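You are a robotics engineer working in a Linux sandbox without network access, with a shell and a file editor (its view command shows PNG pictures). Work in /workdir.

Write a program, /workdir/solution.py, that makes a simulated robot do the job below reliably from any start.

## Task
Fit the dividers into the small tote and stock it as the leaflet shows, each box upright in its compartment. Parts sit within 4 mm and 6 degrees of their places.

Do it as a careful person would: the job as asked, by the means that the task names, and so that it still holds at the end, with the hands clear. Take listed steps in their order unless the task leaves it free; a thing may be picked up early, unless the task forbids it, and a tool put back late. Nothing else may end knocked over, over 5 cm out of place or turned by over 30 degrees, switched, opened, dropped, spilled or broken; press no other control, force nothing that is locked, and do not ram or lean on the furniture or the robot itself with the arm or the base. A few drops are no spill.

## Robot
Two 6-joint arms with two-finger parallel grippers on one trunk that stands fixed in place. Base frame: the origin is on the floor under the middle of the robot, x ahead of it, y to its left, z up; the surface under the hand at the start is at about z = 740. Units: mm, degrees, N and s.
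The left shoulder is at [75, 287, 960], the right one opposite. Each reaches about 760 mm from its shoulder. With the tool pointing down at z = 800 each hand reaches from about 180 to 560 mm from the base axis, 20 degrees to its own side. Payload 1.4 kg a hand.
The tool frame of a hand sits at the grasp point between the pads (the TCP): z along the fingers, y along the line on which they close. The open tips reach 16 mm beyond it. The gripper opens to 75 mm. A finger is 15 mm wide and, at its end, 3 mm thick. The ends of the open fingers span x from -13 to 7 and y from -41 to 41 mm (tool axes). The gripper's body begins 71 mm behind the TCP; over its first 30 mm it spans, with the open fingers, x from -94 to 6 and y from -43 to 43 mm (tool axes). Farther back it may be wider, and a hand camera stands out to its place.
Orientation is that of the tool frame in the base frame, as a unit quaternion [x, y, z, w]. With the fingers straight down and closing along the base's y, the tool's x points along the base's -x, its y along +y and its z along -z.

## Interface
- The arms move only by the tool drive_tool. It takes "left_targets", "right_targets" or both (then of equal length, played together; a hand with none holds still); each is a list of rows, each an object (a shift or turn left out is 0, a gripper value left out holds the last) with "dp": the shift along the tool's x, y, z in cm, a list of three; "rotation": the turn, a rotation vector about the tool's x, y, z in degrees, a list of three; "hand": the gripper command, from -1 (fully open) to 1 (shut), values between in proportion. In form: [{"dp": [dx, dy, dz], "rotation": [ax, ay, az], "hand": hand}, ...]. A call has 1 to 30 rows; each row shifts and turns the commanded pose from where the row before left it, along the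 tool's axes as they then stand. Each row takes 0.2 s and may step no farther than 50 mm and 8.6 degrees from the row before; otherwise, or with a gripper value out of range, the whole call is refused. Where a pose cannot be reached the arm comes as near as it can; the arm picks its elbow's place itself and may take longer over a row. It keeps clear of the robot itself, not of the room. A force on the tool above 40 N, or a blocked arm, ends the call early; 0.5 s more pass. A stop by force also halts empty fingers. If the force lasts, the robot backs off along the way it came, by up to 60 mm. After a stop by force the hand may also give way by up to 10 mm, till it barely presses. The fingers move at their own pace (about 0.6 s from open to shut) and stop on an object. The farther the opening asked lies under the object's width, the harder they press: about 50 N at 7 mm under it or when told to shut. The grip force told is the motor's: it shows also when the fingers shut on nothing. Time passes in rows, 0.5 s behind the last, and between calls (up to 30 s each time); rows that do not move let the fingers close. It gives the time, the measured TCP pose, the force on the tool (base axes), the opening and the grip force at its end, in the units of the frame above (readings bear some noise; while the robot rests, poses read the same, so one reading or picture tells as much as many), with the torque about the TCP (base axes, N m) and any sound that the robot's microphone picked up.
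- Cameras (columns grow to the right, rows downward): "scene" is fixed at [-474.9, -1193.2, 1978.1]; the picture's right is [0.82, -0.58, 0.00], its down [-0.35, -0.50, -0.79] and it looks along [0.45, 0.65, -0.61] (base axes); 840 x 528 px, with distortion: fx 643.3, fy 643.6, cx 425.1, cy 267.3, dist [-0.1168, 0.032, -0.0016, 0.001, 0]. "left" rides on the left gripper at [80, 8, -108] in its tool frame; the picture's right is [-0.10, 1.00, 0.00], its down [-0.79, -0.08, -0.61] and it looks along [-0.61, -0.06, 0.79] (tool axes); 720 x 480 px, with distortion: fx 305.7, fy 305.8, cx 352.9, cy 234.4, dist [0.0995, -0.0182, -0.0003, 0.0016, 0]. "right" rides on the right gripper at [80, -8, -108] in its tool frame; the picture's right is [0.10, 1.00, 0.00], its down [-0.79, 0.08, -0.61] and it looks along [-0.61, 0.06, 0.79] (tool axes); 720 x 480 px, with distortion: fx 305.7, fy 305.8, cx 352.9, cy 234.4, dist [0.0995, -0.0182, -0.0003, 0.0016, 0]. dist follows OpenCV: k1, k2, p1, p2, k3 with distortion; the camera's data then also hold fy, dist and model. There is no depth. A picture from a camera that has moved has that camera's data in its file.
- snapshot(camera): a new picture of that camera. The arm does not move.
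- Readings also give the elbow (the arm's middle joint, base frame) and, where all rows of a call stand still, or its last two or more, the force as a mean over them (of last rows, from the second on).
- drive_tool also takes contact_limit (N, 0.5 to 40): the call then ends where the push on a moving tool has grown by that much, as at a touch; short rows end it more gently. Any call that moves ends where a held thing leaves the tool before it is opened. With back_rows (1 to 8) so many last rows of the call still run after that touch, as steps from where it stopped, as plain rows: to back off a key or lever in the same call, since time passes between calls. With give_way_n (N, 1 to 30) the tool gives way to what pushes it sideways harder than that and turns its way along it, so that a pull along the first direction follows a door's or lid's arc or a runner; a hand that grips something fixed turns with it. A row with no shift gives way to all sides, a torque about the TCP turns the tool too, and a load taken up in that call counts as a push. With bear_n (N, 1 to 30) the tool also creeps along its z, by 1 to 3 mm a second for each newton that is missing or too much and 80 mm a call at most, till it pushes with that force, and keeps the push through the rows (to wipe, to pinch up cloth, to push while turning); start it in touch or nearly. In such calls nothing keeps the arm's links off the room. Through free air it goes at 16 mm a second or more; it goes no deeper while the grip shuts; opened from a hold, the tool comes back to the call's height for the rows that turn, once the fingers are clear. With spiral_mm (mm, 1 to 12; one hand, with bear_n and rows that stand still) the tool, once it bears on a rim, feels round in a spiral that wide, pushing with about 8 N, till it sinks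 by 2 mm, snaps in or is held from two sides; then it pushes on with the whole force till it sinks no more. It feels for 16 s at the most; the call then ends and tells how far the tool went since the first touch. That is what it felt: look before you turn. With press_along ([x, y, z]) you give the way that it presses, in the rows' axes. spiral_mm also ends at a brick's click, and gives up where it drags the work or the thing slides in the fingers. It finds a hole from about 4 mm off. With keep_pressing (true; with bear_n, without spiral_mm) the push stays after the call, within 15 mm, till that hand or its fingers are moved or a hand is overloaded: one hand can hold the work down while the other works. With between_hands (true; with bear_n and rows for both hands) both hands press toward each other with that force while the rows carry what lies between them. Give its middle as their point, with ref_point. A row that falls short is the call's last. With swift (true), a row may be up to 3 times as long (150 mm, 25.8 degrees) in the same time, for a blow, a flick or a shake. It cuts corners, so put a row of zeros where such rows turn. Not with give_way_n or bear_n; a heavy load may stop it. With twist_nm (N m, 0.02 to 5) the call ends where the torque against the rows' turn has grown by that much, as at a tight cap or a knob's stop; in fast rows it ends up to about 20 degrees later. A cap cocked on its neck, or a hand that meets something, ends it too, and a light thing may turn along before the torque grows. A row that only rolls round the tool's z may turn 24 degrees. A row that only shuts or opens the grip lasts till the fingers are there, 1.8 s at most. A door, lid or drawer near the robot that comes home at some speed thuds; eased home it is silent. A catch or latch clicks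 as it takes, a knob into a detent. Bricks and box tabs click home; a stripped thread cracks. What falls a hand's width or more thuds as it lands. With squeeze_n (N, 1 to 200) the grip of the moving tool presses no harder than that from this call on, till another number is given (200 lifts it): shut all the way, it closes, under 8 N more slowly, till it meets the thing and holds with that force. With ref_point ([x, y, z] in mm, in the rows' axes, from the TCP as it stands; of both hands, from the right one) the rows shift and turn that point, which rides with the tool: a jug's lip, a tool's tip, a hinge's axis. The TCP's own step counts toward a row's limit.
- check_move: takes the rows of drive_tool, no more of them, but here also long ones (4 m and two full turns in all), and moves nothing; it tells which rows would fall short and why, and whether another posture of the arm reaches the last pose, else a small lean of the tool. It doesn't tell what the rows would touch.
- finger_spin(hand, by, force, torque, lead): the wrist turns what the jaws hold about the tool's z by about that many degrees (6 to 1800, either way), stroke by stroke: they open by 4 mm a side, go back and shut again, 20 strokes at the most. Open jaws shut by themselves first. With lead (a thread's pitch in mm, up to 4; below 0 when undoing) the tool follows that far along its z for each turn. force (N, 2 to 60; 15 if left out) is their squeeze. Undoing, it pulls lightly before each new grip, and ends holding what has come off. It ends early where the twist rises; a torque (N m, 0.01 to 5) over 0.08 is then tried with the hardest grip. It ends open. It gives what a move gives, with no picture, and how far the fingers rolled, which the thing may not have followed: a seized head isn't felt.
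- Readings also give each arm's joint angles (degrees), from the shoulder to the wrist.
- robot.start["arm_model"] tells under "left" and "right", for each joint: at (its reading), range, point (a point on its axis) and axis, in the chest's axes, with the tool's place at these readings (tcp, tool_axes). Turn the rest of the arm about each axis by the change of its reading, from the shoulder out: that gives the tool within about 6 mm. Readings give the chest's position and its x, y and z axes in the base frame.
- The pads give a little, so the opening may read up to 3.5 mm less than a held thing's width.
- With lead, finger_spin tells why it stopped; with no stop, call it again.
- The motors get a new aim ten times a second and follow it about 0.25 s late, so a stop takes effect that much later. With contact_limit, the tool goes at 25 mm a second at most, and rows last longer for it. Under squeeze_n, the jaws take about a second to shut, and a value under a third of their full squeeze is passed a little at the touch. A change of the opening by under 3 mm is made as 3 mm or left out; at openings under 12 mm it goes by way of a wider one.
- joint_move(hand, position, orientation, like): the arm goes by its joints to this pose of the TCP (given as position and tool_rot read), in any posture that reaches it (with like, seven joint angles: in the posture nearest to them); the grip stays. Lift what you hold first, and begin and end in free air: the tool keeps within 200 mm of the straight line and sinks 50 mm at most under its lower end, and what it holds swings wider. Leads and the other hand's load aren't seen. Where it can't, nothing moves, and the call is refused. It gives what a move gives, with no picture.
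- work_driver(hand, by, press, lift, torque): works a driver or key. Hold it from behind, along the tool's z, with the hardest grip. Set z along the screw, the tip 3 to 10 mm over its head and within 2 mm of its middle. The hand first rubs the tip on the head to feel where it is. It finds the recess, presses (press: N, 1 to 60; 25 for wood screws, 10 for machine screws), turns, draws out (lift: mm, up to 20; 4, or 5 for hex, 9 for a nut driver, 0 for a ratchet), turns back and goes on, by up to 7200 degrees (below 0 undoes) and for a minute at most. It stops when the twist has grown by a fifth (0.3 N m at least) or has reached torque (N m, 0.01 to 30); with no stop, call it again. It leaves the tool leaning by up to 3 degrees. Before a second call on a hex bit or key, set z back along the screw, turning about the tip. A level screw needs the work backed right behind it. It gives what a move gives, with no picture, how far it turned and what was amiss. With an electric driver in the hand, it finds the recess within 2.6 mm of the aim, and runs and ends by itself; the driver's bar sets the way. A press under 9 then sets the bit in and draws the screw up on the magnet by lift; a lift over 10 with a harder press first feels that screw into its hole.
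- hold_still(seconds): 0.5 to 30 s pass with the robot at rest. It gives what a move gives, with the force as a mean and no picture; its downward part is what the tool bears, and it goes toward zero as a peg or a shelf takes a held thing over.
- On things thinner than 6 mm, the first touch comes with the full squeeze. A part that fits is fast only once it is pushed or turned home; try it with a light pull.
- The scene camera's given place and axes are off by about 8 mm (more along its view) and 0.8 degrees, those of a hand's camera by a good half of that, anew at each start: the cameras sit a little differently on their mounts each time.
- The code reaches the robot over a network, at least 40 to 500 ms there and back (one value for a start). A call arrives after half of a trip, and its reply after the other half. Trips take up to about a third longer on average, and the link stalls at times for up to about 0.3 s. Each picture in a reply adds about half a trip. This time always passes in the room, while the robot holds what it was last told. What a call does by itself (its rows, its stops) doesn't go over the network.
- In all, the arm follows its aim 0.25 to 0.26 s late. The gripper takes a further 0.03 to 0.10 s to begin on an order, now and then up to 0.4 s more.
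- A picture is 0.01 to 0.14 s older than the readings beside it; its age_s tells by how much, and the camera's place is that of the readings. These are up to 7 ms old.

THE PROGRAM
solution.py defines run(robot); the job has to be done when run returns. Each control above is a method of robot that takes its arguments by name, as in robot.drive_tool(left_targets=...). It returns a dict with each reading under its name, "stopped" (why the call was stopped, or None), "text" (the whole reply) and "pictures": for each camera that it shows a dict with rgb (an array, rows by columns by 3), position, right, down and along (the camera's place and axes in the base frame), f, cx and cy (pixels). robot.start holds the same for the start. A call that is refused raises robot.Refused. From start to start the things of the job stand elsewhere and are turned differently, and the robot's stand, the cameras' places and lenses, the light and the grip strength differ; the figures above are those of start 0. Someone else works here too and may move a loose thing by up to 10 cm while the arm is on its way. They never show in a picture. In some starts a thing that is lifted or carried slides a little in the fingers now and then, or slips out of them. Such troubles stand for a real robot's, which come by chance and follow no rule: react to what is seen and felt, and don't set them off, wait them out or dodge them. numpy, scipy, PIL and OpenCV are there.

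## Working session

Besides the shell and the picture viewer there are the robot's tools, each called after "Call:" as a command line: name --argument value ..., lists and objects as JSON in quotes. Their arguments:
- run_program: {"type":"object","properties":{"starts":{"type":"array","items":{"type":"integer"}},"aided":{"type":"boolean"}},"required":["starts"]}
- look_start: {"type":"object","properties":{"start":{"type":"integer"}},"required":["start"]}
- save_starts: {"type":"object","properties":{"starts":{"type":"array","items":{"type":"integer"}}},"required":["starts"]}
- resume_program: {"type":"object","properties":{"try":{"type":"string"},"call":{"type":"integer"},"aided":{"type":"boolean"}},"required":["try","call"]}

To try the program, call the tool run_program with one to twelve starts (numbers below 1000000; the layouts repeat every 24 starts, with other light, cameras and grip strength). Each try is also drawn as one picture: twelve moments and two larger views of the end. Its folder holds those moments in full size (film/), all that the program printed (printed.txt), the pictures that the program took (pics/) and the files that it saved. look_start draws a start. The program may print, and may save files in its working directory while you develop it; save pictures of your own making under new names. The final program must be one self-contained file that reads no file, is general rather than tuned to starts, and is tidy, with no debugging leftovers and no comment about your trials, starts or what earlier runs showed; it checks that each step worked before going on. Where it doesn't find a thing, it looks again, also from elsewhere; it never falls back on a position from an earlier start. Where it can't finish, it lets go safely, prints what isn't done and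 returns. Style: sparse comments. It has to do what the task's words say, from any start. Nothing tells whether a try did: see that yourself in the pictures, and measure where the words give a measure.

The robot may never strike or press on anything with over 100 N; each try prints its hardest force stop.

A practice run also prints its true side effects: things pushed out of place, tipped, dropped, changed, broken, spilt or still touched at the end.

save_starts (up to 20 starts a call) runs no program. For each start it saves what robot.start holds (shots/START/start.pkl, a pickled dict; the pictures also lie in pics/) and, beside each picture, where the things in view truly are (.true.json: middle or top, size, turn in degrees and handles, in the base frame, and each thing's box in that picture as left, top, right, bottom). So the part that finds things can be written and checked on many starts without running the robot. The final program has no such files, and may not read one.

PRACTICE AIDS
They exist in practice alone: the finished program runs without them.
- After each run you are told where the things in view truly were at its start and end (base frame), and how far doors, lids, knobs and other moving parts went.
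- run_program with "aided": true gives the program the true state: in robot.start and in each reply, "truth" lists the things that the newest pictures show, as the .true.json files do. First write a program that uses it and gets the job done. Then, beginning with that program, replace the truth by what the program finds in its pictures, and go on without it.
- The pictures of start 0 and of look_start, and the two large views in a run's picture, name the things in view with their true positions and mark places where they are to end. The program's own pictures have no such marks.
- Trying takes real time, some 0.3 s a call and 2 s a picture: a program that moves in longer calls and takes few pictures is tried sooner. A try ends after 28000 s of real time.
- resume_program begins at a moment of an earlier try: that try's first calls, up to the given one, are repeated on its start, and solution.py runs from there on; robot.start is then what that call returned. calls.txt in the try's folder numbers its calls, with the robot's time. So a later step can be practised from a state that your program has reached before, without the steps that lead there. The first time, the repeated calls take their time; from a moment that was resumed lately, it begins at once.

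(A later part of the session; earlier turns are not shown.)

```bash
cd /workdir; ls; cat tmp/rp.py; wc -l mod/*.py; ls runs | tail -12
```

```text
build.sh
final.sh
mod
pics
runs
shots
solution.py
src
start0
tmp
"""replays the pictures of a clean run"""
exec(open('/workdir/tmp/obs.py').read())
import json
from PIL import Image
def pic(run,name):
    p=json.load(open(f'/workdir/runs/{run}/pics/{name}.json'));p['rgb']=np.array(Image.open(f'/workdir/runs/{run}/pics/{name}.png').convert('RGB'));return p
def names(run): return sorted(f[:-4] for f in os.listdir(f'/workdir/runs/{run}/pics') if f.endswith('png') and 'scene' not in f)
def begin(run,start):
    st=pickle.load(open(f'/workdir/shots/{start}/start.pkl','rb'));job=Job(Fake(st));return job,job.world,{a.side:a for a in job.arms}
    86 mod/a_geom.py
    82 mod/b_kin.py
   150 mod/c_shapes.py
   133 mod/d_view.py
   213 mod/e_model.py
   672 mod/f_world.py
   178 mod/g_arm.py
   130 mod/h_job.py
   270 mod/i_plan.py
   499 mod/j_do.py
   102 mod/z_debug.py
  2515 total
035_start235
035_start236
035_start237
035_start238
036_start240
036_start241
036_start242
036_start243
036_start244
036_start245
036_start246
036_start247
```

```bash
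cd /workdir; cat mod/f_world.py
```

```text
# ---------------------------------------------------------------- seeing

COUNTS = {"tote": 1, "leaflet": 1, "long": 2, "short": 3,
          "blue": 2, "pink": 1, "red": 2, "orange": 2, "purple": 2, "green": 2}


def moved_edges(T, edges):
    return np.concatenate([apply(T, edges[:, :1]), edges[:, 1:] @ T[:3, :3].T], 1)


def thinned(rows, count):
    return rows[np.linspace(0, len(rows) - 1, min(count, len(rows))).astype(int)]


def gap(points, solids, most=100):
    """The distance from each point to the nearest of the solids, up to most."""
    flat = points.reshape(-1, 3)
    nearest, low, high = np.full(len(flat), float(most)), flat.min(0), flat.max(0)
    for T, half in solids:
        middle, extent = T[:3, 3], abs(T[:3, :3]) @ half + most
        if (low < middle + extent).all() and (high > middle - extent).all():
            near = np.flatnonzero(flat[:, 2] < middle[2] + extent[2])
            beyond = abs((flat[near] - middle) @ T[:3, :3]) - half
            nearest[near] = np.minimum(nearest[near], norm(np.maximum(beyond, 0)) + np.minimum(beyond.max(-1), 0))
    return nearest.reshape(points.shape[:-1])


class Scene:
    """The things on the table, as far as they are known."""

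    def __init__(self, state, arms):
        self.state, self.arms, self.things = state, arms, []
        self.notes = []
        self.leads, self.stands, self.ground, self.surveyed = [], {}, None, False
        self.album, self.ignorance, self.calibrated = [], state.copy(), False
        self.recent, self.dropped = [], {}  # views since something was last lost; where things left the fingers

    @property
    def tote(self):
        return self.of_kind("tote")[0]

    def of_kind(self, kind):
        return [thing for thing in self.things if thing.kind == kind]

    def in_stand(self, kind):
        return [divider for divider in self.of_kind(kind) if not divider.parent and not divider.fallen]

    def missing(self):
        return [kind for kind, count in COUNTS.items() if len(self.of_kind(kind)) < count]

    def solids(self, but=()):
        return [solid for thing in self.things if thing not in but for solid in thing.solids()]

    def over_tote(self, points):
        return np.any([(abs(apply(inverse(tote.pose()), np.atleast_2d(points))[:, :2]) < tote.shape.half[:2]).all(1)
                       for tote in self.of_kind("tote")], 0)

    def on_ground(self, points, margin):
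        return np.array([cv2.pointPolygonTest(self.ground, point[:2].tolist(), True) > margin for point in points])

    def close_survey(self):
        """The table is known to reach as far as the things that stand on it at first."""
        feet = [thing.corners()[:, :2] for thing in self.things if thing.kind in (*BOXES, "tote")]
        if feet and not self.surveyed:
            self.ground, self.surveyed = cv2.convexHull(np.vstack(feet).astype(np.float32)), True

    def forget(self, thing):
        self.things.remove(thing)
        self.state.reset(thing.slot, 0)
        self.state.unused.append(thing.slot)

    def lose(self, thing):
        """Forgets a thing, but keeps its last place as a lead for the search."""
        if thing in self.things:
            self.leads.append((thing.kind, thing.pose()))
            if thing.held or thing.fallen:
                self.dropped.setdefault(thing.kind, thing.pose())
            self.forget(thing)
            self.recent = []

    @staticmethod
    def overlap(thing, other):
        if other.held:
            return False
        if norm(thing.pose()[:3, 3] - other.pose()[:3, 3]) < (5 if thing.seated or thing.fallen else 20):
            return other.kind != "tote"
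        depth = gap(apply(thing.pose(), thing.shape.edges[:, 0] * 0.98), other.solids())
        return (depth < (-2.5 if thing.parent or thing.fallen else 0.5)).mean() > 0.05


class Tracker(Scene):
    """Follows the known things and the arms from picture to picture."""

    def covered(self, arm):
        return arm.lens.cover([part for limb in self.arms for part in limb.outline(arm.camera)], 5)

    def develop(self, arm, picture):
        """The view of a picture; the table in it is told by its colour against the grey of the gripper."""
        rgb, covered = picture["rgb"] + 1.0, self.covered(arm)
        grey = rgb[-80:][covered[-80:]].mean(0)
        expected = TABLE_TINT * grey / grey[1]
        spots = apply(inverse(arm.camera.pose()), grid(range(200, 620, 6), range(-560, 560, 6), [TABLE]))
        at, clear = arm.lens.locate(spots, covered)
        colours = rgb[at][clear]
        gains = np.log(colours / expected)
        colours = colours[(abs(gains - gains[:, 1:2]) < 0.1).all(1)]
        if len(colours) > 300:
            arm.table_tints.append(np.median(colours, 0))
        return View(rgb, arm.lens, covered, np.median(arm.table_tints or [expected], 0))

    def in_sight(self, arm, view, things):
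        """The edge points of each thing that nothing hides."""
        camera, solids, sights = arm.camera.pose(), self.solids(), {}
        for thing in things:
            points = apply(thing.pose(), thing.shape.edges[:, 0])
            seen = apply(inverse(camera), points)
            nearest, farthest = thing.shape.ranges.T
            clear = view.lens.locate(seen, view.covered)[1] & (norm(seen) > nearest) & (norm(seen) < farthest)
            if clear.any():
                clear[clear] = ~hidden(camera[:3, 3], points[clear], solids)
            if clear.sum() >= 12:
                sights[thing] = thing.shape.edges[clear]
        return sights

    @staticmethod
    def relative(arm, thing):
        """A thing's pose in the camera's frame, and the rates of its twist by the state."""
        T = thing.pose()
        return inverse(arm.camera.pose()) @ T, adjoint(inverse(T)) @ (thing.jacobian() - arm.camera.jacobian())

    def tinted(self, arm, view, thing, skin, tint=None):
        """Which of these points of a thing are in sight, and which have its tint."""
        T, camera = thing.pose(), arm.camera.pose()
        at, loom = view.sample(inverse(camera) @ T, skin)
        covered = hidden(camera[:3, 3], apply(T, skin[:, 0]), self.solids(but=[thing]))
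        return (loom > 0) & ~covered, view.tints[tint or thing.shape.tint][at]

    def agreement(self, arm, view, *things):
        """The share of these things' edge points that agree with the picture, in all and for the worst direction,
        and how many of the points the picture tells apart."""
        sights = self.in_sight(arm, view, things)
        if not sights:
            return 0, 0, 0
        lead = things[0].pose()
        T = inverse(arm.camera.pose()) @ lead
        edges = np.concatenate([moved_edges(inverse(lead) @ thing.pose(), rows) for thing, rows in sights.items()])
        agree, axis = abs(view.edge_offsets(T, edges, 2)[0]) < 0.9, abs(edges[:, 1]).argmax(1)
        axes = range(2 if things[-1].rides else 3)  # upright edges in the tote lie in the dark
        return (agree.mean(), min([agree[axis == k].mean() for k in axes if sum(axis == k) >= 8], default=1),
                len(np.unique(view.lens.pixels(apply(T, edges[:, 0])) // 2.5, axis=0)))

    def align(self, arm, view, sights):
        """Searches coarsely wherever the state is too uncertain for the fine fit to catch."""
        P = self.state.P.copy()
        relations = {thing: self.relative(arm, thing) for thing in sights}
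        rates = {thing: view.edge_offsets(T, thinned(sights[thing], 20), 2)[1] @ J
                 for thing, (T, J) in relations.items()}

        def blur(thing):
            return np.sqrt(np.mean(np.sum(rates[thing] @ P * rates[thing], 1)).clip(0))

        standing = [thing for thing in sights if not thing.held]
        for group in [standing] * (len(standing) > 1) + [[thing] for thing in sights]:
            lead = min(group, key=blur)
            if blur(lead) < 1.3 or sum(len(sights[thing]) for thing in group) < 20:
                continue
            T, J = self.relative(arm, lead)
            S = J @ P @ J.T + 1e-4 * np.eye(6)
            root = np.linalg.cholesky(S)
            edges = thinned(np.concatenate([moved_edges(inverse(lead.pose()) @ thing.pose(), sights[thing])
                                            for thing in group]), 140)
            tops = [(view.tints[thing.shape.tint], apply(inverse(lead.pose()) @ thing.pose(), thing.shape.top[::3]))
                    for thing in group if thing.kind in BOXES and not (thing.fallen or thing.held) and blur(lead) > 5]

            def score(v, tolerance):
                poses = T @ from_twist(v @ root.T)
                total = view.edge_score(poses, edges, tolerance) - 0.1 * (v ** 2).sum(1)
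                for tint, points in tops:
                    at, clear = view.lens.locate(apply(poses, points), view.covered)
                    total += (clear * (tint[at] - 0.6)).mean(1) * 0.5 * len(edges) / len(group)
                return total

            count = int(np.clip(150 * blur(lead), 400, 3000))
            best = climb(score, RNG.normal(size=(2 * count, 6)) * 1.3, np.full(6, 0.5), min(3 * blur(lead), 16), count)
            found, gain = T @ from_twist(root @ best), P @ J.T @ np.linalg.inv(S)
            for _ in range(2):
                self.state.x += gain @ to_twist(inverse(self.relative(arm, lead)[0]) @ found)
            P -= gain @ J @ P

    def track(self, arm, view, things, least=0.5, search=True):
        """An iterated Kalman update from those of the things whose edges agree with the picture."""
        state, prior = self.state, self.state.x.copy()
        if search:
            self.align(arm, view, self.in_sight(arm, view, things))
        sights = self.in_sight(arm, view, things)
        agreement = {}
        for reach in (5, 4, 3, 3, 2, 2):
            rates, weights, pulls = [], [], []
            for thing, edges in sights.items():
                T, J = self.relative(arm, thing)
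                offsets, slopes = view.edge_offsets(T, edges, reach)
                agreement[thing] = np.mean(abs(offsets) < 0.45 * reach)
                if agreement[thing] > (least if reach == 2 else 0.4):
                    trust = 100 / max(len(edges), 40) * min(1, 300 / norm(T[:3, 3])) ** 2
                    w = trust * (abs(offsets) < 50) / (1 + (3 * offsets / reach) ** 2) ** 2
                    rates.append(J)
                    weights.append(slopes.T * w @ slopes @ J)
                    pulls.append(slopes.T @ (w * offsets))
            if not rates:
                state.x[:] = prior
                return agreement
            J, HJ = np.vstack(rates), np.vstack(weights)
            gain = np.linalg.solve((np.eye(len(J)) + HJ @ state.P @ J.T).T, J @ state.P).T
            state.x[:] = prior + gain @ (np.concatenate(pulls) + HJ @ (state.x - prior))
        state.P -= gain @ HJ @ state.P
        state.P[:] = (state.P + state.P.T) / 2
        return agreement

    def uncertainty(self, arm):
        """By how many mm the camera may miss the best known thing."""
        rates = [self.relative(arm, thing)[1][:3] for thing in self.things if not thing.parent]
        return min([np.sqrt(np.trace(J @ self.state.P @ J.T)) for J in rates], default=99)

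    def locate(self, arm, view):
        """Tracks all things; where most of them disagree, again with ever less trust in the arm."""
        before = self.state.copy()
        for slack in (0, 0, 0.4, 1.2):
            arm.doubt(slack)
            for thing in self.things * (not self.surveyed):
                thing.loosen(thing.leeway(4 * slack, 2 * slack))
            shares = self.track(arm, view, self.things)
            groups = collections.defaultdict(list)
            for thing in shares:
                if not thing.held:
                    groups[thing.parent or (thing.kind if thing.kind in DIVIDERS else thing)].append(thing)
            fits = [self.agreement(arm, view, *group) for group in groups.values()]
            votes = [share > 0.65 for share, _, count in fits if count >= 25]
            self.notes.append(("locate", slack, votes, slack > 0))
            if sum(votes) >= max(len(votes) / 2, 2) or not slack and len(votes) <= 1 + sum(votes):
                return shares
            self.state.restore(before)
        return self.track(arm, view, self.things) if self.uncertainty(arm) < 4 else None

    def review(self, arm, view, thing):
        """Fits a thing afresh, with all that rides on it, if it seems to have shifted; returns their agreements."""
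        family = [thing, *(child for child in self.things if child.parent is thing)]
        share, worst, count = self.agreement(arm, view, *family)
        before, anchor, corners = self.state.copy(), thing.anchor, thing.corners()
        for sigma in thing.freedom() * (count >= 25 and not (share > 0.65 and worst > 0.35)):
            thing.attach(thing.parent, anchor if thing.seated else thing.local(), sigma)
            if thing.held and thing.parent is not arm:
                thing.parent.doubt(0.4)
            self.track(arm, view, family, 0.7)
            new_share, new_worst, new_count = self.agreement(arm, view, *family)
            better = (new_share > 0.72 and new_worst > 0.55 and new_share + new_worst > share + worst + 0.3
                      and new_count > 0.7 * count and (abs(self.state.x[thing.slot]) < 3.3 * np.add(sigma, 0.1)).all())
            sure = better and (norm(thing.corners() - corners).max() < 4 or self.plain(arm, view, thing, 0.5))
            self.notes.append(("review", thing.kind, round(share, 2), round(worst, 2), count, round(new_share, 2), round(new_worst, 2), self.state.x[thing.slot].round(1), better, sure))
            if sure:
                break
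            thing.anchor = anchor
            self.state.restore(before)
        shares = {member: self.agreement(arm, view, *(family if member is thing else [member])) for member in family}
        return {member: share for member, (share, _, count) in shares.items() if count}

    def plain(self, arm, view, thing, rigour=1.0):
        """Whether a fitted thing has its tint, enough of it is in sight, and its edges pin it down."""
        shown, tinted = self.tinted(arm, view, thing, thing.shape.skin)
        edges, camera = self.in_sight(arm, view, [thing]).get(thing), arm.camera.pose()
        shaded = thing.held or thing.seated or thing.kind == "tote" and rigour < 1
        lit = shown & (thing.shape.skin[:, 1] @ thing.pose()[2, :3] > 0.7)
        coloured = 2 * sum(tinted[shown]) > sum(shown) or sum(tinted[lit]) > max(0.65 * sum(lit), 8)
        if edges is None or not (shaded or coloured):
            return False
        offsets, slopes = view.edge_offsets(self.relative(arm, thing)[0], edges, 2)
        slopes = slopes[abs(offsets) < 0.9][:, thing.leeway(1, 1) > 0]
        sigma = np.sqrt(np.trace(np.linalg.inv(slopes.T @ slopes + 1e-3 * np.eye(slopes.shape[1]))[:2, :2]))
        top = apply(thing.pose(), thing.shape.skin[:, 0] if thing.fallen else thing.shape.top)
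        clear = view.lens.locate(apply(inverse(camera), top), view.covered)[1]
< truncated lines 280-408 >
...x(view.tints[tint].astype(np.uint8), cv2.MORPH_OPEN, np.ones((3, 3), np.uint8))
        tinted = cv2.morphologyEx(tinted, cv2.MORPH_CLOSE, np.ones((15, 15), np.uint8)) > 0
        known = self.extent(view.lens, view.camera, self.things)
        alike = self.extent(view.lens, view.camera, [thing for thing in self.things if FALLEN[thing.kind].tint == tint])
        if tint == "white":  # so are the tote, the leaflet and the lettering
            tote = apply(inverse(view.camera) @ self.tote.pose(), self.tote.shape.half * CORNERS)
            known = alike = known | view.lens.cover([tote], 0)
        return np.where(tinted & ~alike, 1.0, np.where(known, -0.2, -1.2))

    def guess_fallen(self, arm, view, kind):
        """Likely poses, of any tilt and height, of a thing of this kind; earlier views add their support."""
        shape, count = FALLEN[kind], 5000
        edges, area = thinned(shape.edges, 80), 8 * (shape.half.prod() / shape.half).sum() / len(shape.skin)
        promises = {shot: self.promise(shot, shape.tint) for shot in self.recent}
        flat = RNG.random((count, 1)) < 0.4
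        turns = np.column_stack([RNG.uniform(-180, 180, count), [0, 90] + RNG.normal(0, 25, (count, 2)) * ~flat])
        turns = pose(rotation=Rotation.from_euler("ZYX", turns, degrees=True).as_matrix())
        levels = TABLE + abs(turns[:, 2, :3]) @ shape.half + RNG.uniform(0, 90, count) * RNG.integers(2, size=count)
        middles, near = self.scatter(arm, view, promises[view] > 0, turns, shape.skin[:, 0], levels)
        crowds = [pose(middles[near]) @ turns[near]] * 3 if near.any() else []
        if kind in DIVIDERS and kind in self.dropped:
            last = self.dropped[kind]
            tumbles = RNG.normal(size=(count, 6)) * (15, 15, 0, 20, 15, 8) * RNG.uniform(0.3, 2, (count, 1))
            crowds += [shift(z=RNG.uniform(TABLE, TABLE + 100, count) - last[2, 3]) @ last @ from_twist(tumbles)] * 2

        def poses(v):
            """Each guess is the direction and the depth of the middle, and the rotation, as the camera sees them."""
            return view.camera @ from_twist(np.concatenate([v[..., :2] * v[..., 2:3], v[..., 2:]], -1))

        def support(shot, T, tolerance):
            seen = inverse(shot.camera) @ T
            at, loom = shot.sample(seen, shape.skin)
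            weight = area * np.median(seen[:, 2, 3]) ** 2 / 250
            return shot.edge_score(seen, edges, tolerance) + weight * (loom * promises[shot][at]).sum(-1)

        def score(v, tolerance):
            T = poses(v)
            lowest = T[:, 2, 3] - abs(T[:, 2, :3]) @ shape.half - TABLE
            return (support(view, T, tolerance) - abs(lowest - np.clip(lowest, 0, 100))
                    + sum(np.maximum(support(shot, T, tolerance), 0) for shot in self.recent[1:]))

        for crowd in crowds:
            crowd = to_twist(inverse(view.camera) @ RNG.permutation(crowd)[:count // 2])
            crowd = crowd[crowd[:, 2] > 60]
            crowd[:, :2] /= crowd[:, 2:3]
            if len(crowd) > 20:
                yield poses(climb(score, crowd, np.array([0.02, 0.02, 14, 9, 9, 9]), 20, 800, 9))

    def seen_before(self, thing):
        """Whether the edges of a thing also show in a recent view from elsewhere."""
        edges = thing.shape.edges
        for view in self.recent[1:]:
            seen, points = inverse(view.camera) @ thing.pose(), apply(thing.pose(), edges[:, 0])
            clear = view.lens.locate(apply(seen, edges[:, 0]), view.covered)[1]
            clear &= ~hidden(view.camera[:3, 3], points, self.solids())
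            self.notes.append(("before", clear.sum(), view.edge_score(seen[None], edges[clear], 4)[0] / max(clear.sum(), 1)))
            if view.edge_score(seen[None], edges[clear], 4)[0] > 0.25 * max(clear.sum(), 60):
                return True
        return False

    def may_stand(self, kind, T):
        """Whether a thing can have come to stand there since the first pictures."""
        if kind in ("tote", "leaflet"):
            return not self.calibrated or all(norm((T - known.pose())[:3, 3]) < 130 for known in self.of_kind(kind))
        return not (self.surveyed and self.over_tote(T[:3, 3]))

    def convincing(self, arm, view, thing):
        """Fits a supposed thing to the picture, and tells whether it is plainly there."""
        self.track(arm, view, [thing], 0.7, search=thing.parent is not None)
        share, worst, count = self.agreement(arm, view, thing)
        self.notes.append(("new", thing.kind, thing.pose()[:3, 3].round(), *np.round([share, worst, count], 2), False))
        if share < 0.7 or worst < 0.5 or count < 34:
            return False
        if self.plain(arm, view, thing):
            self.notes.append(("new", thing.kind, thing.pose()[:3, 3].round(), *np.round([share, worst, count], 2), True))
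            return True
        if self.plain(arm, view, thing, 0):
            self.leads.append((thing.kind, thing.pose()))
        return False

    def adopt(self, thing, rivals):
        """Lets a new find take the place of what was wrongly believed to be there."""
        if self.surveyed and len(thing.shape.marks):
            thing.top_proof = 0
        if thing.kind in ("tote", "leaflet") and len(self.of_kind(thing.kind)) > 1:
            rivals = rivals + self.of_kind(thing.kind)[:1]
        for other in set(rivals):
            if other.kind == thing.kind:
                for child in self.things:
                    child.parent = thing if child.parent is other else child.parent
            self.forget(other)
        return thing

    def discover(self, arm, view, shares):
        """Adds the things that stand on the table in the picture and were not known there."""
        taken = self.extent(arm.lens, arm.camera.pose(), [thing for thing, share in shares.items() if share > 0.5])
        for kind in ("purple", "blue", "green", "orange", "red", "tote", "leaflet", "long", "short"):
            tries = 2
            while tries > 0 and self.state.unused and (kind in BOXES or COUNTS[kind] > sum(
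                    shares.get(thing, 1) > 0.5 for thing in self.of_kind(kind))):
                T = self.guess_standing(arm, view, kind, taken)
                if T is None:
                    break
                before, plausible = self.state.copy(), self.may_stand(kind, T)
                thing = Thing(self.state, kind, None, T, (25, 25, 0.1, 0.05, 0.05, 10))
                rivals = [other for other in self.things if self.overlap(thing, other)]
                self.things = [other for other in self.things if other not in rivals] + [thing]
                found = plausible and self.convincing(arm, view, thing) and all(
                    not other.seated and (other.kind == kind or shares.get(other, 0) < 0.5) for other in rivals)
                taken |= self.extent(arm.lens, arm.camera.pose(), [thing])
                self.things += rivals
                if found:
                    shares[self.adopt(thing, rivals)] = 1
                else:
                    self.state.restore(before)
                    self.forget(thing)
                tries -= 0.2 if found else 1

    def seek(self, arm, view, kind, shares):
        """Looks for a missing thing in its places in the tote, and then in any pose at all."""
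        if kind in ("tote", "leaflet") or not self.of_kind("tote"):
            return
        for parent, anchor in itertools.chain([(self.tote, local) for name, local in SLOTS if name == kind],
                                              ((None, T) for T in self.guess_fallen(arm, view, kind))):
            before = self.state.copy()
            thing = Thing(self.state, kind, parent, anchor, 0, fallen=not parent)
            thing.loosen(thing.freedom()[0])
            self.things.append(thing)
            if (self.convincing(arm, view, thing) and (parent or kind in BOXES or self.seen_before(thing))
                    and not any(self.overlap(thing, other) for other in self.things[:-1])):
                shares[self.adopt(thing, [])] = 1
                return
            self.state.restore(before)
            self.forget(thing)


class World(Finder):
    def see(self, arm, picture):
        """Corrects the arm and the things by one picture, and returns the things that it confirms."""
        arm.moved_to(solve_joints(arm.sign, arm.camera_read(picture) @ inverse(arm.camera.anchor)))
        if not self.calibrated:
            self.album.append((arm, picture, [limb.q for limb in self.arms]))
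        return self.interpret(arm, picture)

    def interpret(self, arm, picture):
        arm.view = view = self.develop(arm, picture)
        if arm.finger_fits < 3 and arm.opening > 74:
            view.covered = np.zeros_like(view.covered)
            arm.finger_fits += self.track(arm, view, [arm.fingers], 0.75).get(arm.fingers, 0) > 0.75
            view.covered = self.covered(arm)
        read = [arm.held] if arm.held and arm.lettering and self.match_lettering(arm) else []
        for thing in self.things:
            if not thing.held and not thing.seated:
                thing.loosen(thing.leeway(0.08, 3 / thing.shape.half.max()))
        shares = self.locate(arm, view)
        if shares is None:
            return {}
        for thing in self.of_kind("tote") + [seen for seen in self.things if seen in shares and seen.kind != "tote"]:
            if thing not in read and (not thing.rides or shares.get(self.tote, 1) > 0.5):
                shares.update(self.review(arm, view, thing))
        if arm.held and arm.held.kind in BOXES and arm.held.aloft and shares.get(arm.held, 0) > 0.8:
            arm.lettering = self.copy_lettering(arm, arm.held, arm.held.local())
        shares.update(dict.fromkeys(read, 1))
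        self.discover(arm, view, shares)
        view.camera = arm.camera.pose()
        self.recent = [view, *(old for old in self.recent[:2] if norm((old.camera - view.camera)[:3, 3]) > 50)]
        for thing, share in shares.items():
            if share > 0.6 and thing.shape.tint == "rose" and not thing.parent and thing in self.things:
                self.tell_shade(arm, view, thing)
        for kind in self.missing() * self.surveyed:
            self.seek(arm, view, kind, shares)
        for thing, share in shares.items():
            if share > 0.6:
                thing.misses = 0
                self.tell_top(arm, view, thing)
            elif share < 0.35 and self.absent(arm, view, thing) and (not thing.rides or shares.get(self.tote, 0) > 0.6):
                thing.misses += 1
                if thing.misses > 1:
                    self.notes.append(("forget", thing.kind, thing.pose()[:3, 3].round(), share))
                    self.lose(thing)
        return {thing: share for thing, share in shares.items() if thing in self.things}

    def leaf_through(self, order):
        """Goes through the first pictures once more, and rates how well they are explained."""
        rating = 0
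        for arm in self.arms:
            arm.finger_fits = 0
        for arm, picture, joints in (self.album[k] for k in order):
            for limb, q in zip(self.arms, joints):
                limb.moved_to(q)
            for thing in self.interpret(arm, picture):
                share, _, count = self.agreement(arm, arm.view, thing)
                rating += (share - 0.65) * min(count, 100)
        return rating

    def calibrate(self):
        """One early mismatch can mislead the filter for good, so it starts over a few times and keeps the best."""
        joints, results = [arm.q for arm in self.arms], []
        for attempt in range(4):
            if attempt:
                for thing in list(self.things):
                    self.forget(thing)
                self.state.restore(self.ignorance)
                self.leaf_through(RNG.permutation(len(self.album)))
            self.state.P[:] = self.ignorance[1] * 0.3 ** 2
            for arm in self.arms:
                arm.fingers.loosen(0.2)
            for thing in self.things:
                thing.loosen(thing.leeway(4, 2, 0.07))
            rating = self.leaf_through(RNG.permutation(len(self.album)))
            for arm, q in zip(self.arms, joints):
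                arm.moved_to(q)
            results.append((rating, self.state.copy(), list(self.state.unused), list(self.things)))
        _, state, self.state.unused, self.things = max(results, key=lambda result: result[0])
        self.state.restore(state)
        self.album, self.calibrated = [], True
        note("CALIBRATED", [round(result[0]) for result in results])

    def jostle(self):
        """A divider on its way in may push the tote, and the other dividers within their play."""
        self.tote.loosen((0.7, 0.7, 0, 0, 0, 0.3))
        for thing in self.things:
            if thing.seated:
                self.state.reset(thing.slot, thing.IN_SLOTS, kept=0.7)

    def take_up(self, arm, thing, seen):
        """Notes a thing, last seen so in the tool's frame, as gripped."""
        seen = max(seen @ turns_of(thing.kind), key=lambda T: T[1, 1])
        arm.lettering = self.copy_lettering(arm, thing, seen) if thing.kind in BOXES else None
        self.dropped.pop(thing.kind, None)
        for limb in self.arms:
            limb.held = thing if limb is arm else None
        self.square_up(arm, seen)

    @staticmethod
    def square_up(arm, local):
        """The pads centre their load and square it up, unless they have caught a box by its corners."""
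        thing = arm.held
        normal = max([*local[:3, :3].T, *-local[:3, :3].T], key=lambda axis: axis[1])
        squaring = Rotation.align_vectors(Y, normal)[0].as_rotvec(degrees=True)
        arm.askew = max(45 - np.degrees(np.arccos(min(arm.opening / 73.5, 1))), 0) * (thing.kind in BOXES)
        local = from_twist([0, 0, 0, *unit(squaring) * max(norm(squaring) - arm.askew, 0)]) @ local
        thing.attach(arm, pose(local[:3, 3] * [1, 0, 1], local[:3, :3]), arm.askew / 3)
        thing.loosen(thing.leeway(1.2, 1, 0.55))
        if thing.kind in BOXES and not arm.askew:
            thing.shape = thing.shape.squeezed(arm.opening)

    def set_free(self, arm, T):
        """Notes the load as let go at T. A divider that close to its place is guided by its slots."""
        thing, arm.held = arm.held, None
        thing.fallen = bool(T[2, 2] < 0.9)
        thing.shape = (FALLEN if thing.fallen else SHAPES)[thing.kind]
        if not self.over_tote(T[:3, 3]):
            thing.attach(None, T, 0)
            thing.loosen(thing.leeway(1.5, 1.5))
            return
        local = inverse(self.tote.pose()) @ T
        if thing.kind in BOXES:
            thing.attach(self.tote, local, (1.5, 1.5, 0.3, 0.2, 0.2, 1.5))
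        else:
            homes = [nearest_turn(kind, local, home) for kind, home in SLOTS
                     if kind == thing.kind and norm((home - local)[:3, 3]) < 5]
            thing.attach(self.tote, [*homes, local][0], thing.IN_SLOTS)
```

```bash
cd /workdir; sed -n 276,412p mod/f_world.py
```

```text
        slopes = slopes[abs(offsets) < 0.9][:, thing.leeway(1, 1) > 0]
        sigma = np.sqrt(np.trace(np.linalg.inv(slopes.T @ slopes + 1e-3 * np.eye(slopes.shape[1]))[:2, :2]))
        top = apply(thing.pose(), thing.shape.skin[:, 0] if thing.fallen else thing.shape.top)
        clear = view.lens.locate(apply(inverse(camera), top), view.covered)[1]
        if thing.kind != "tote":
            clear &= ~hidden(camera[:3, 3], top, self.solids(but=[thing]))
        end_hidden = thing.kind in DIVIDERS and not thing.fallen and not clear[[0, 1, -2, -1]].all()
        least = 0.93 if end_hidden else {"tote": 0.4, "leaflet": 0.2}.get(thing.kind, 0.6)
        return (thing.held or clear.mean() >= least * rigour) and sigma * rigour < (3 if thing.fallen else 1.5)

    def absent(self, arm, view, thing):
        """Whether a thing that ought to be in plain view is not there."""
        if thing.held or thing.seated or thing.kind in ("tote", "leaflet") or thing not in self.things:
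            return False
        (shown, tinted), count = self.tinted(arm, view, thing, thing.shape.skin), self.agreement(arm, view, thing)[2]
        if thing.fallen and thing.kind in DIVIDERS and count >= 80:
            return True
        return shown.sum() >= 14 and tinted[shown].mean() < 0.25 and count >= 25

    def tell_top(self, arm, view, thing):
        """Weighs the marks of a thing that may have tumbled, and turns its frame over if they lie at the other end."""
        if thing.top_proof < 40 and thing in self.things:
            (shown, here), (shown_too, there) = (self.tinted(arm, view, thing, thing.shape.marks * mirror)
                                                 for mirror in (1, (1, 1, -1)))
            thing.top_proof += sum(there & shown & shown_too) - sum(here & shown & shown_too)
            self.notes.append(("top", thing.kind, thing.top_proof, sum(shown & shown_too)))
            if thing.top_proof <= -5:
                thing.top_proof, thing.fallen = -thing.top_proof, True
                if thing.held:
                    thing.parent.lettering = None
                thing.attach(thing.parent, thing.local() @ turn(X, 180), thing.leeway(1.5, 1.5, 0.5))

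    def tell_shade(self, arm, view, box):
        """Tells red from pink by all pictures of a box so far, since glare pales the red in some."""
        (shown, rose), (_, deep) = (self.tinted(arm, view, box, box.shape.skin, tint) for tint in ("rose", "deep red"))
        box.redness = np.clip(box.redness + (deep - 0.12) @ (shown & rose), -20, 20)
        kind = "red" if box.redness > 0 else "pink"
        if kind != box.kind and abs(box.redness) > 0.5:
            self.notes.append(("SHADE", kind, box.pose()[:3, 3].round(), box.redness))
            box.anchor = shift(z=(BOXES[kind] - BOXES[box.kind]) / 2) @ box.anchor
            box.kind, box.shape = kind, (FALLEN if box.fallen else SHAPES)[kind]
            box.loosen(box.leeway(2, 1))

    def in_plain_sight(self, arm, box, local, spots):
        """The pixels of spots on a box with this pose in the tool's frame, and which the last picture shows."""
        at, loom = arm.view.sample(inverse(arm.camera.local()) @ local, spots)
        behind = hidden(arm.camera.pose()[:3, 3], apply(arm.pose() @ local, spots[:, 0]),
                        [(T, half + 3) for T, half in self.solids(but=[box])])
        return at, (loom > 0.3 * loom.max(initial=0)) & ~behind

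    def copy_lettering(self, arm, box, local):
        """Spots on a box and what is printed there."""
        spots = on_block(2 * box.shape.half, 36)
        at, shown = self.in_plain_sight(arm, box, local, spots)
        return spots[shown], arm.view.lettering[at][shown]

    def match_lettering(self, arm):
        """Finds a held box by its lettering, as it was seen before; False if that does not match."""
        box, (spots, ink) = arm.held, arm.lettering
        shown = RNG.permutation(np.flatnonzero(self.in_plain_sight(arm, box, box.local(), spots)[1]))[:600]
        if len(shown) < 120:
            return False
        points, ink = spots[shown, 0], unit(ink[shown] - ink[shown].mean())
        back, middle = inverse(arm.camera.local()) @ box.local(), pose(points.mean(0))

        def moves(v):
            return middle @ from_twist(v) @ inverse(middle)

        def likeness(v):
            seen = arm.view.lettering[arm.lens.locate(apply(back @ moves(v), points), arm.view.covered)[0]]
            return unit(seen - seen.mean(1, keepdims=True)) @ ink

        def score(v, _):
            return (likeness(v) - 0.015 * np.log1p(norm(v / box.leeway(1.2, 1, 0.6)) ** 2)
                    - norm(v / box.leeway(np.inf, np.inf, 10)) ** 2)

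        crowd = RNG.normal(size=(3000, 6)) * box.leeway(9, 9, 0.3) * RNG.random((3000, 1)) ** 0.7
        best = climb(score, crowd, box.leeway(1.5, 1.5, 0.5), 0, 400, 7)
        match = likeness(best[None])[0]
        self.notes.append(("lettering", len(shown), round(match, 2), round(likeness(0 * best[None])[0], 2), best.round(1), True))
        if match > 0.6:
            box.attach(arm, box.local() @ moves(best), box.leeway(0.5, 0.2, 0.15) if box.aloft else 0.1)
        return match > 0.6


class Finder(Tracker):
    """Finds things that are new, moved or lost."""

    @staticmethod
    def extent(lens, camera, things):
        return lens.cover([apply(inverse(camera) @ T, half * CORNERS)
                           for thing in things for T, half in thing.solids()], 4)

    def scatter(self, arm, view, mask, turns, points, levels):
        """Middles for a turned shape at these heights that bring these points of it onto pixels of the mask,
        and which of them are worth a try."""
        camera, pixels = arm.camera.pose(), np.argwhere(mask & ~view.covered)[:, ::-1]
        if len(pixels) < 120:
            return None, np.zeros(0, bool)
        rays = view.lens.rays(pixels[RNG.integers(len(pixels), size=len(turns))]) @ camera[:3, :3].T
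        points = apply(turns, points[RNG.integers(len(points), size=(len(turns), 1))])[:, 0]
        ranges = (levels + points[:, 2] - camera[2, 3]) / np.minimum(rays[:, 2], -1e-3)
        middles = camera[:3, 3] + rays * ranges[:, None] - points
        near = ((middles[:, :2] > WORK_AREA[0]) & (middles[:, :2] < WORK_AREA[1])).all(1)
        near &= (ranges > 50) & (ranges * norm(rays) < 620)
        return middles, near & (near.mean() * len(pixels) >= 80)

    def guess_standing(self, arm, view, kind, taken):
        """The likeliest pose on the table of a thing of this kind among the pixels not yet explained."""
        shape, back = SHAPES[kind], inverse(arm.camera.pose())
        level, edges = TABLE + 6 * (kind in DIVIDERS) + shape.half[2], thinned(shape.edges, 70)
        fresh = view.tints[shape.tint] & ~taken
        yaws = RNG.uniform(-90, 90, 3000) * (0.4 if kind in ("tote", "leaflet") else 1)
        middles, near = self.scatter(arm, view, fresh, turn(Z, yaws), shape.top, level)
        if not near.any():
            return None

        def poses(v):
            return shift(v[..., 0], v[..., 1], level) @ turn(Z, v[..., 2])

        def score(v, tolerance):
            T = back @ poses(v)
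            at, loom = view.sample(T, shape.skin)
            return (view.edge_score(T, edges, tolerance)
                    + ((loom > 0) * np.where(fresh[at], 0.5, -0.8)).sum(-1) * 40 / len(shape.skin))

        sigma = np.array([5, 5, 250 / shape.half.max()])
        best = climb(score, np.column_stack([middles[:, :2], yaws])[near], sigma, 12, 500)
        return poses(best) if score(best[None], 3)[0] > 4 else None

    def promise(self, view, tint):
        """How much each pixel speaks for an unknown thing of this tint."""
        tinted = cv2.morphologyEx(view.tints[tint].astype(np.uint8), cv2.MORPH_OPEN, np.ones((3, 3), np.uint8))
        tinted = cv2.morphologyEx(tinted, cv2.MORPH_CLOSE, np.ones((15, 15), np.uint8)) > 0
        known = self.extent(view.lens, view.camera, self.things)
        alike = self.extent(view.lens, view.camera, [thing for thing in self.things if FALLEN[thing.kind].tint == tint])
        if tint == "white":  # so are the tote, the leaflet and the lettering
```

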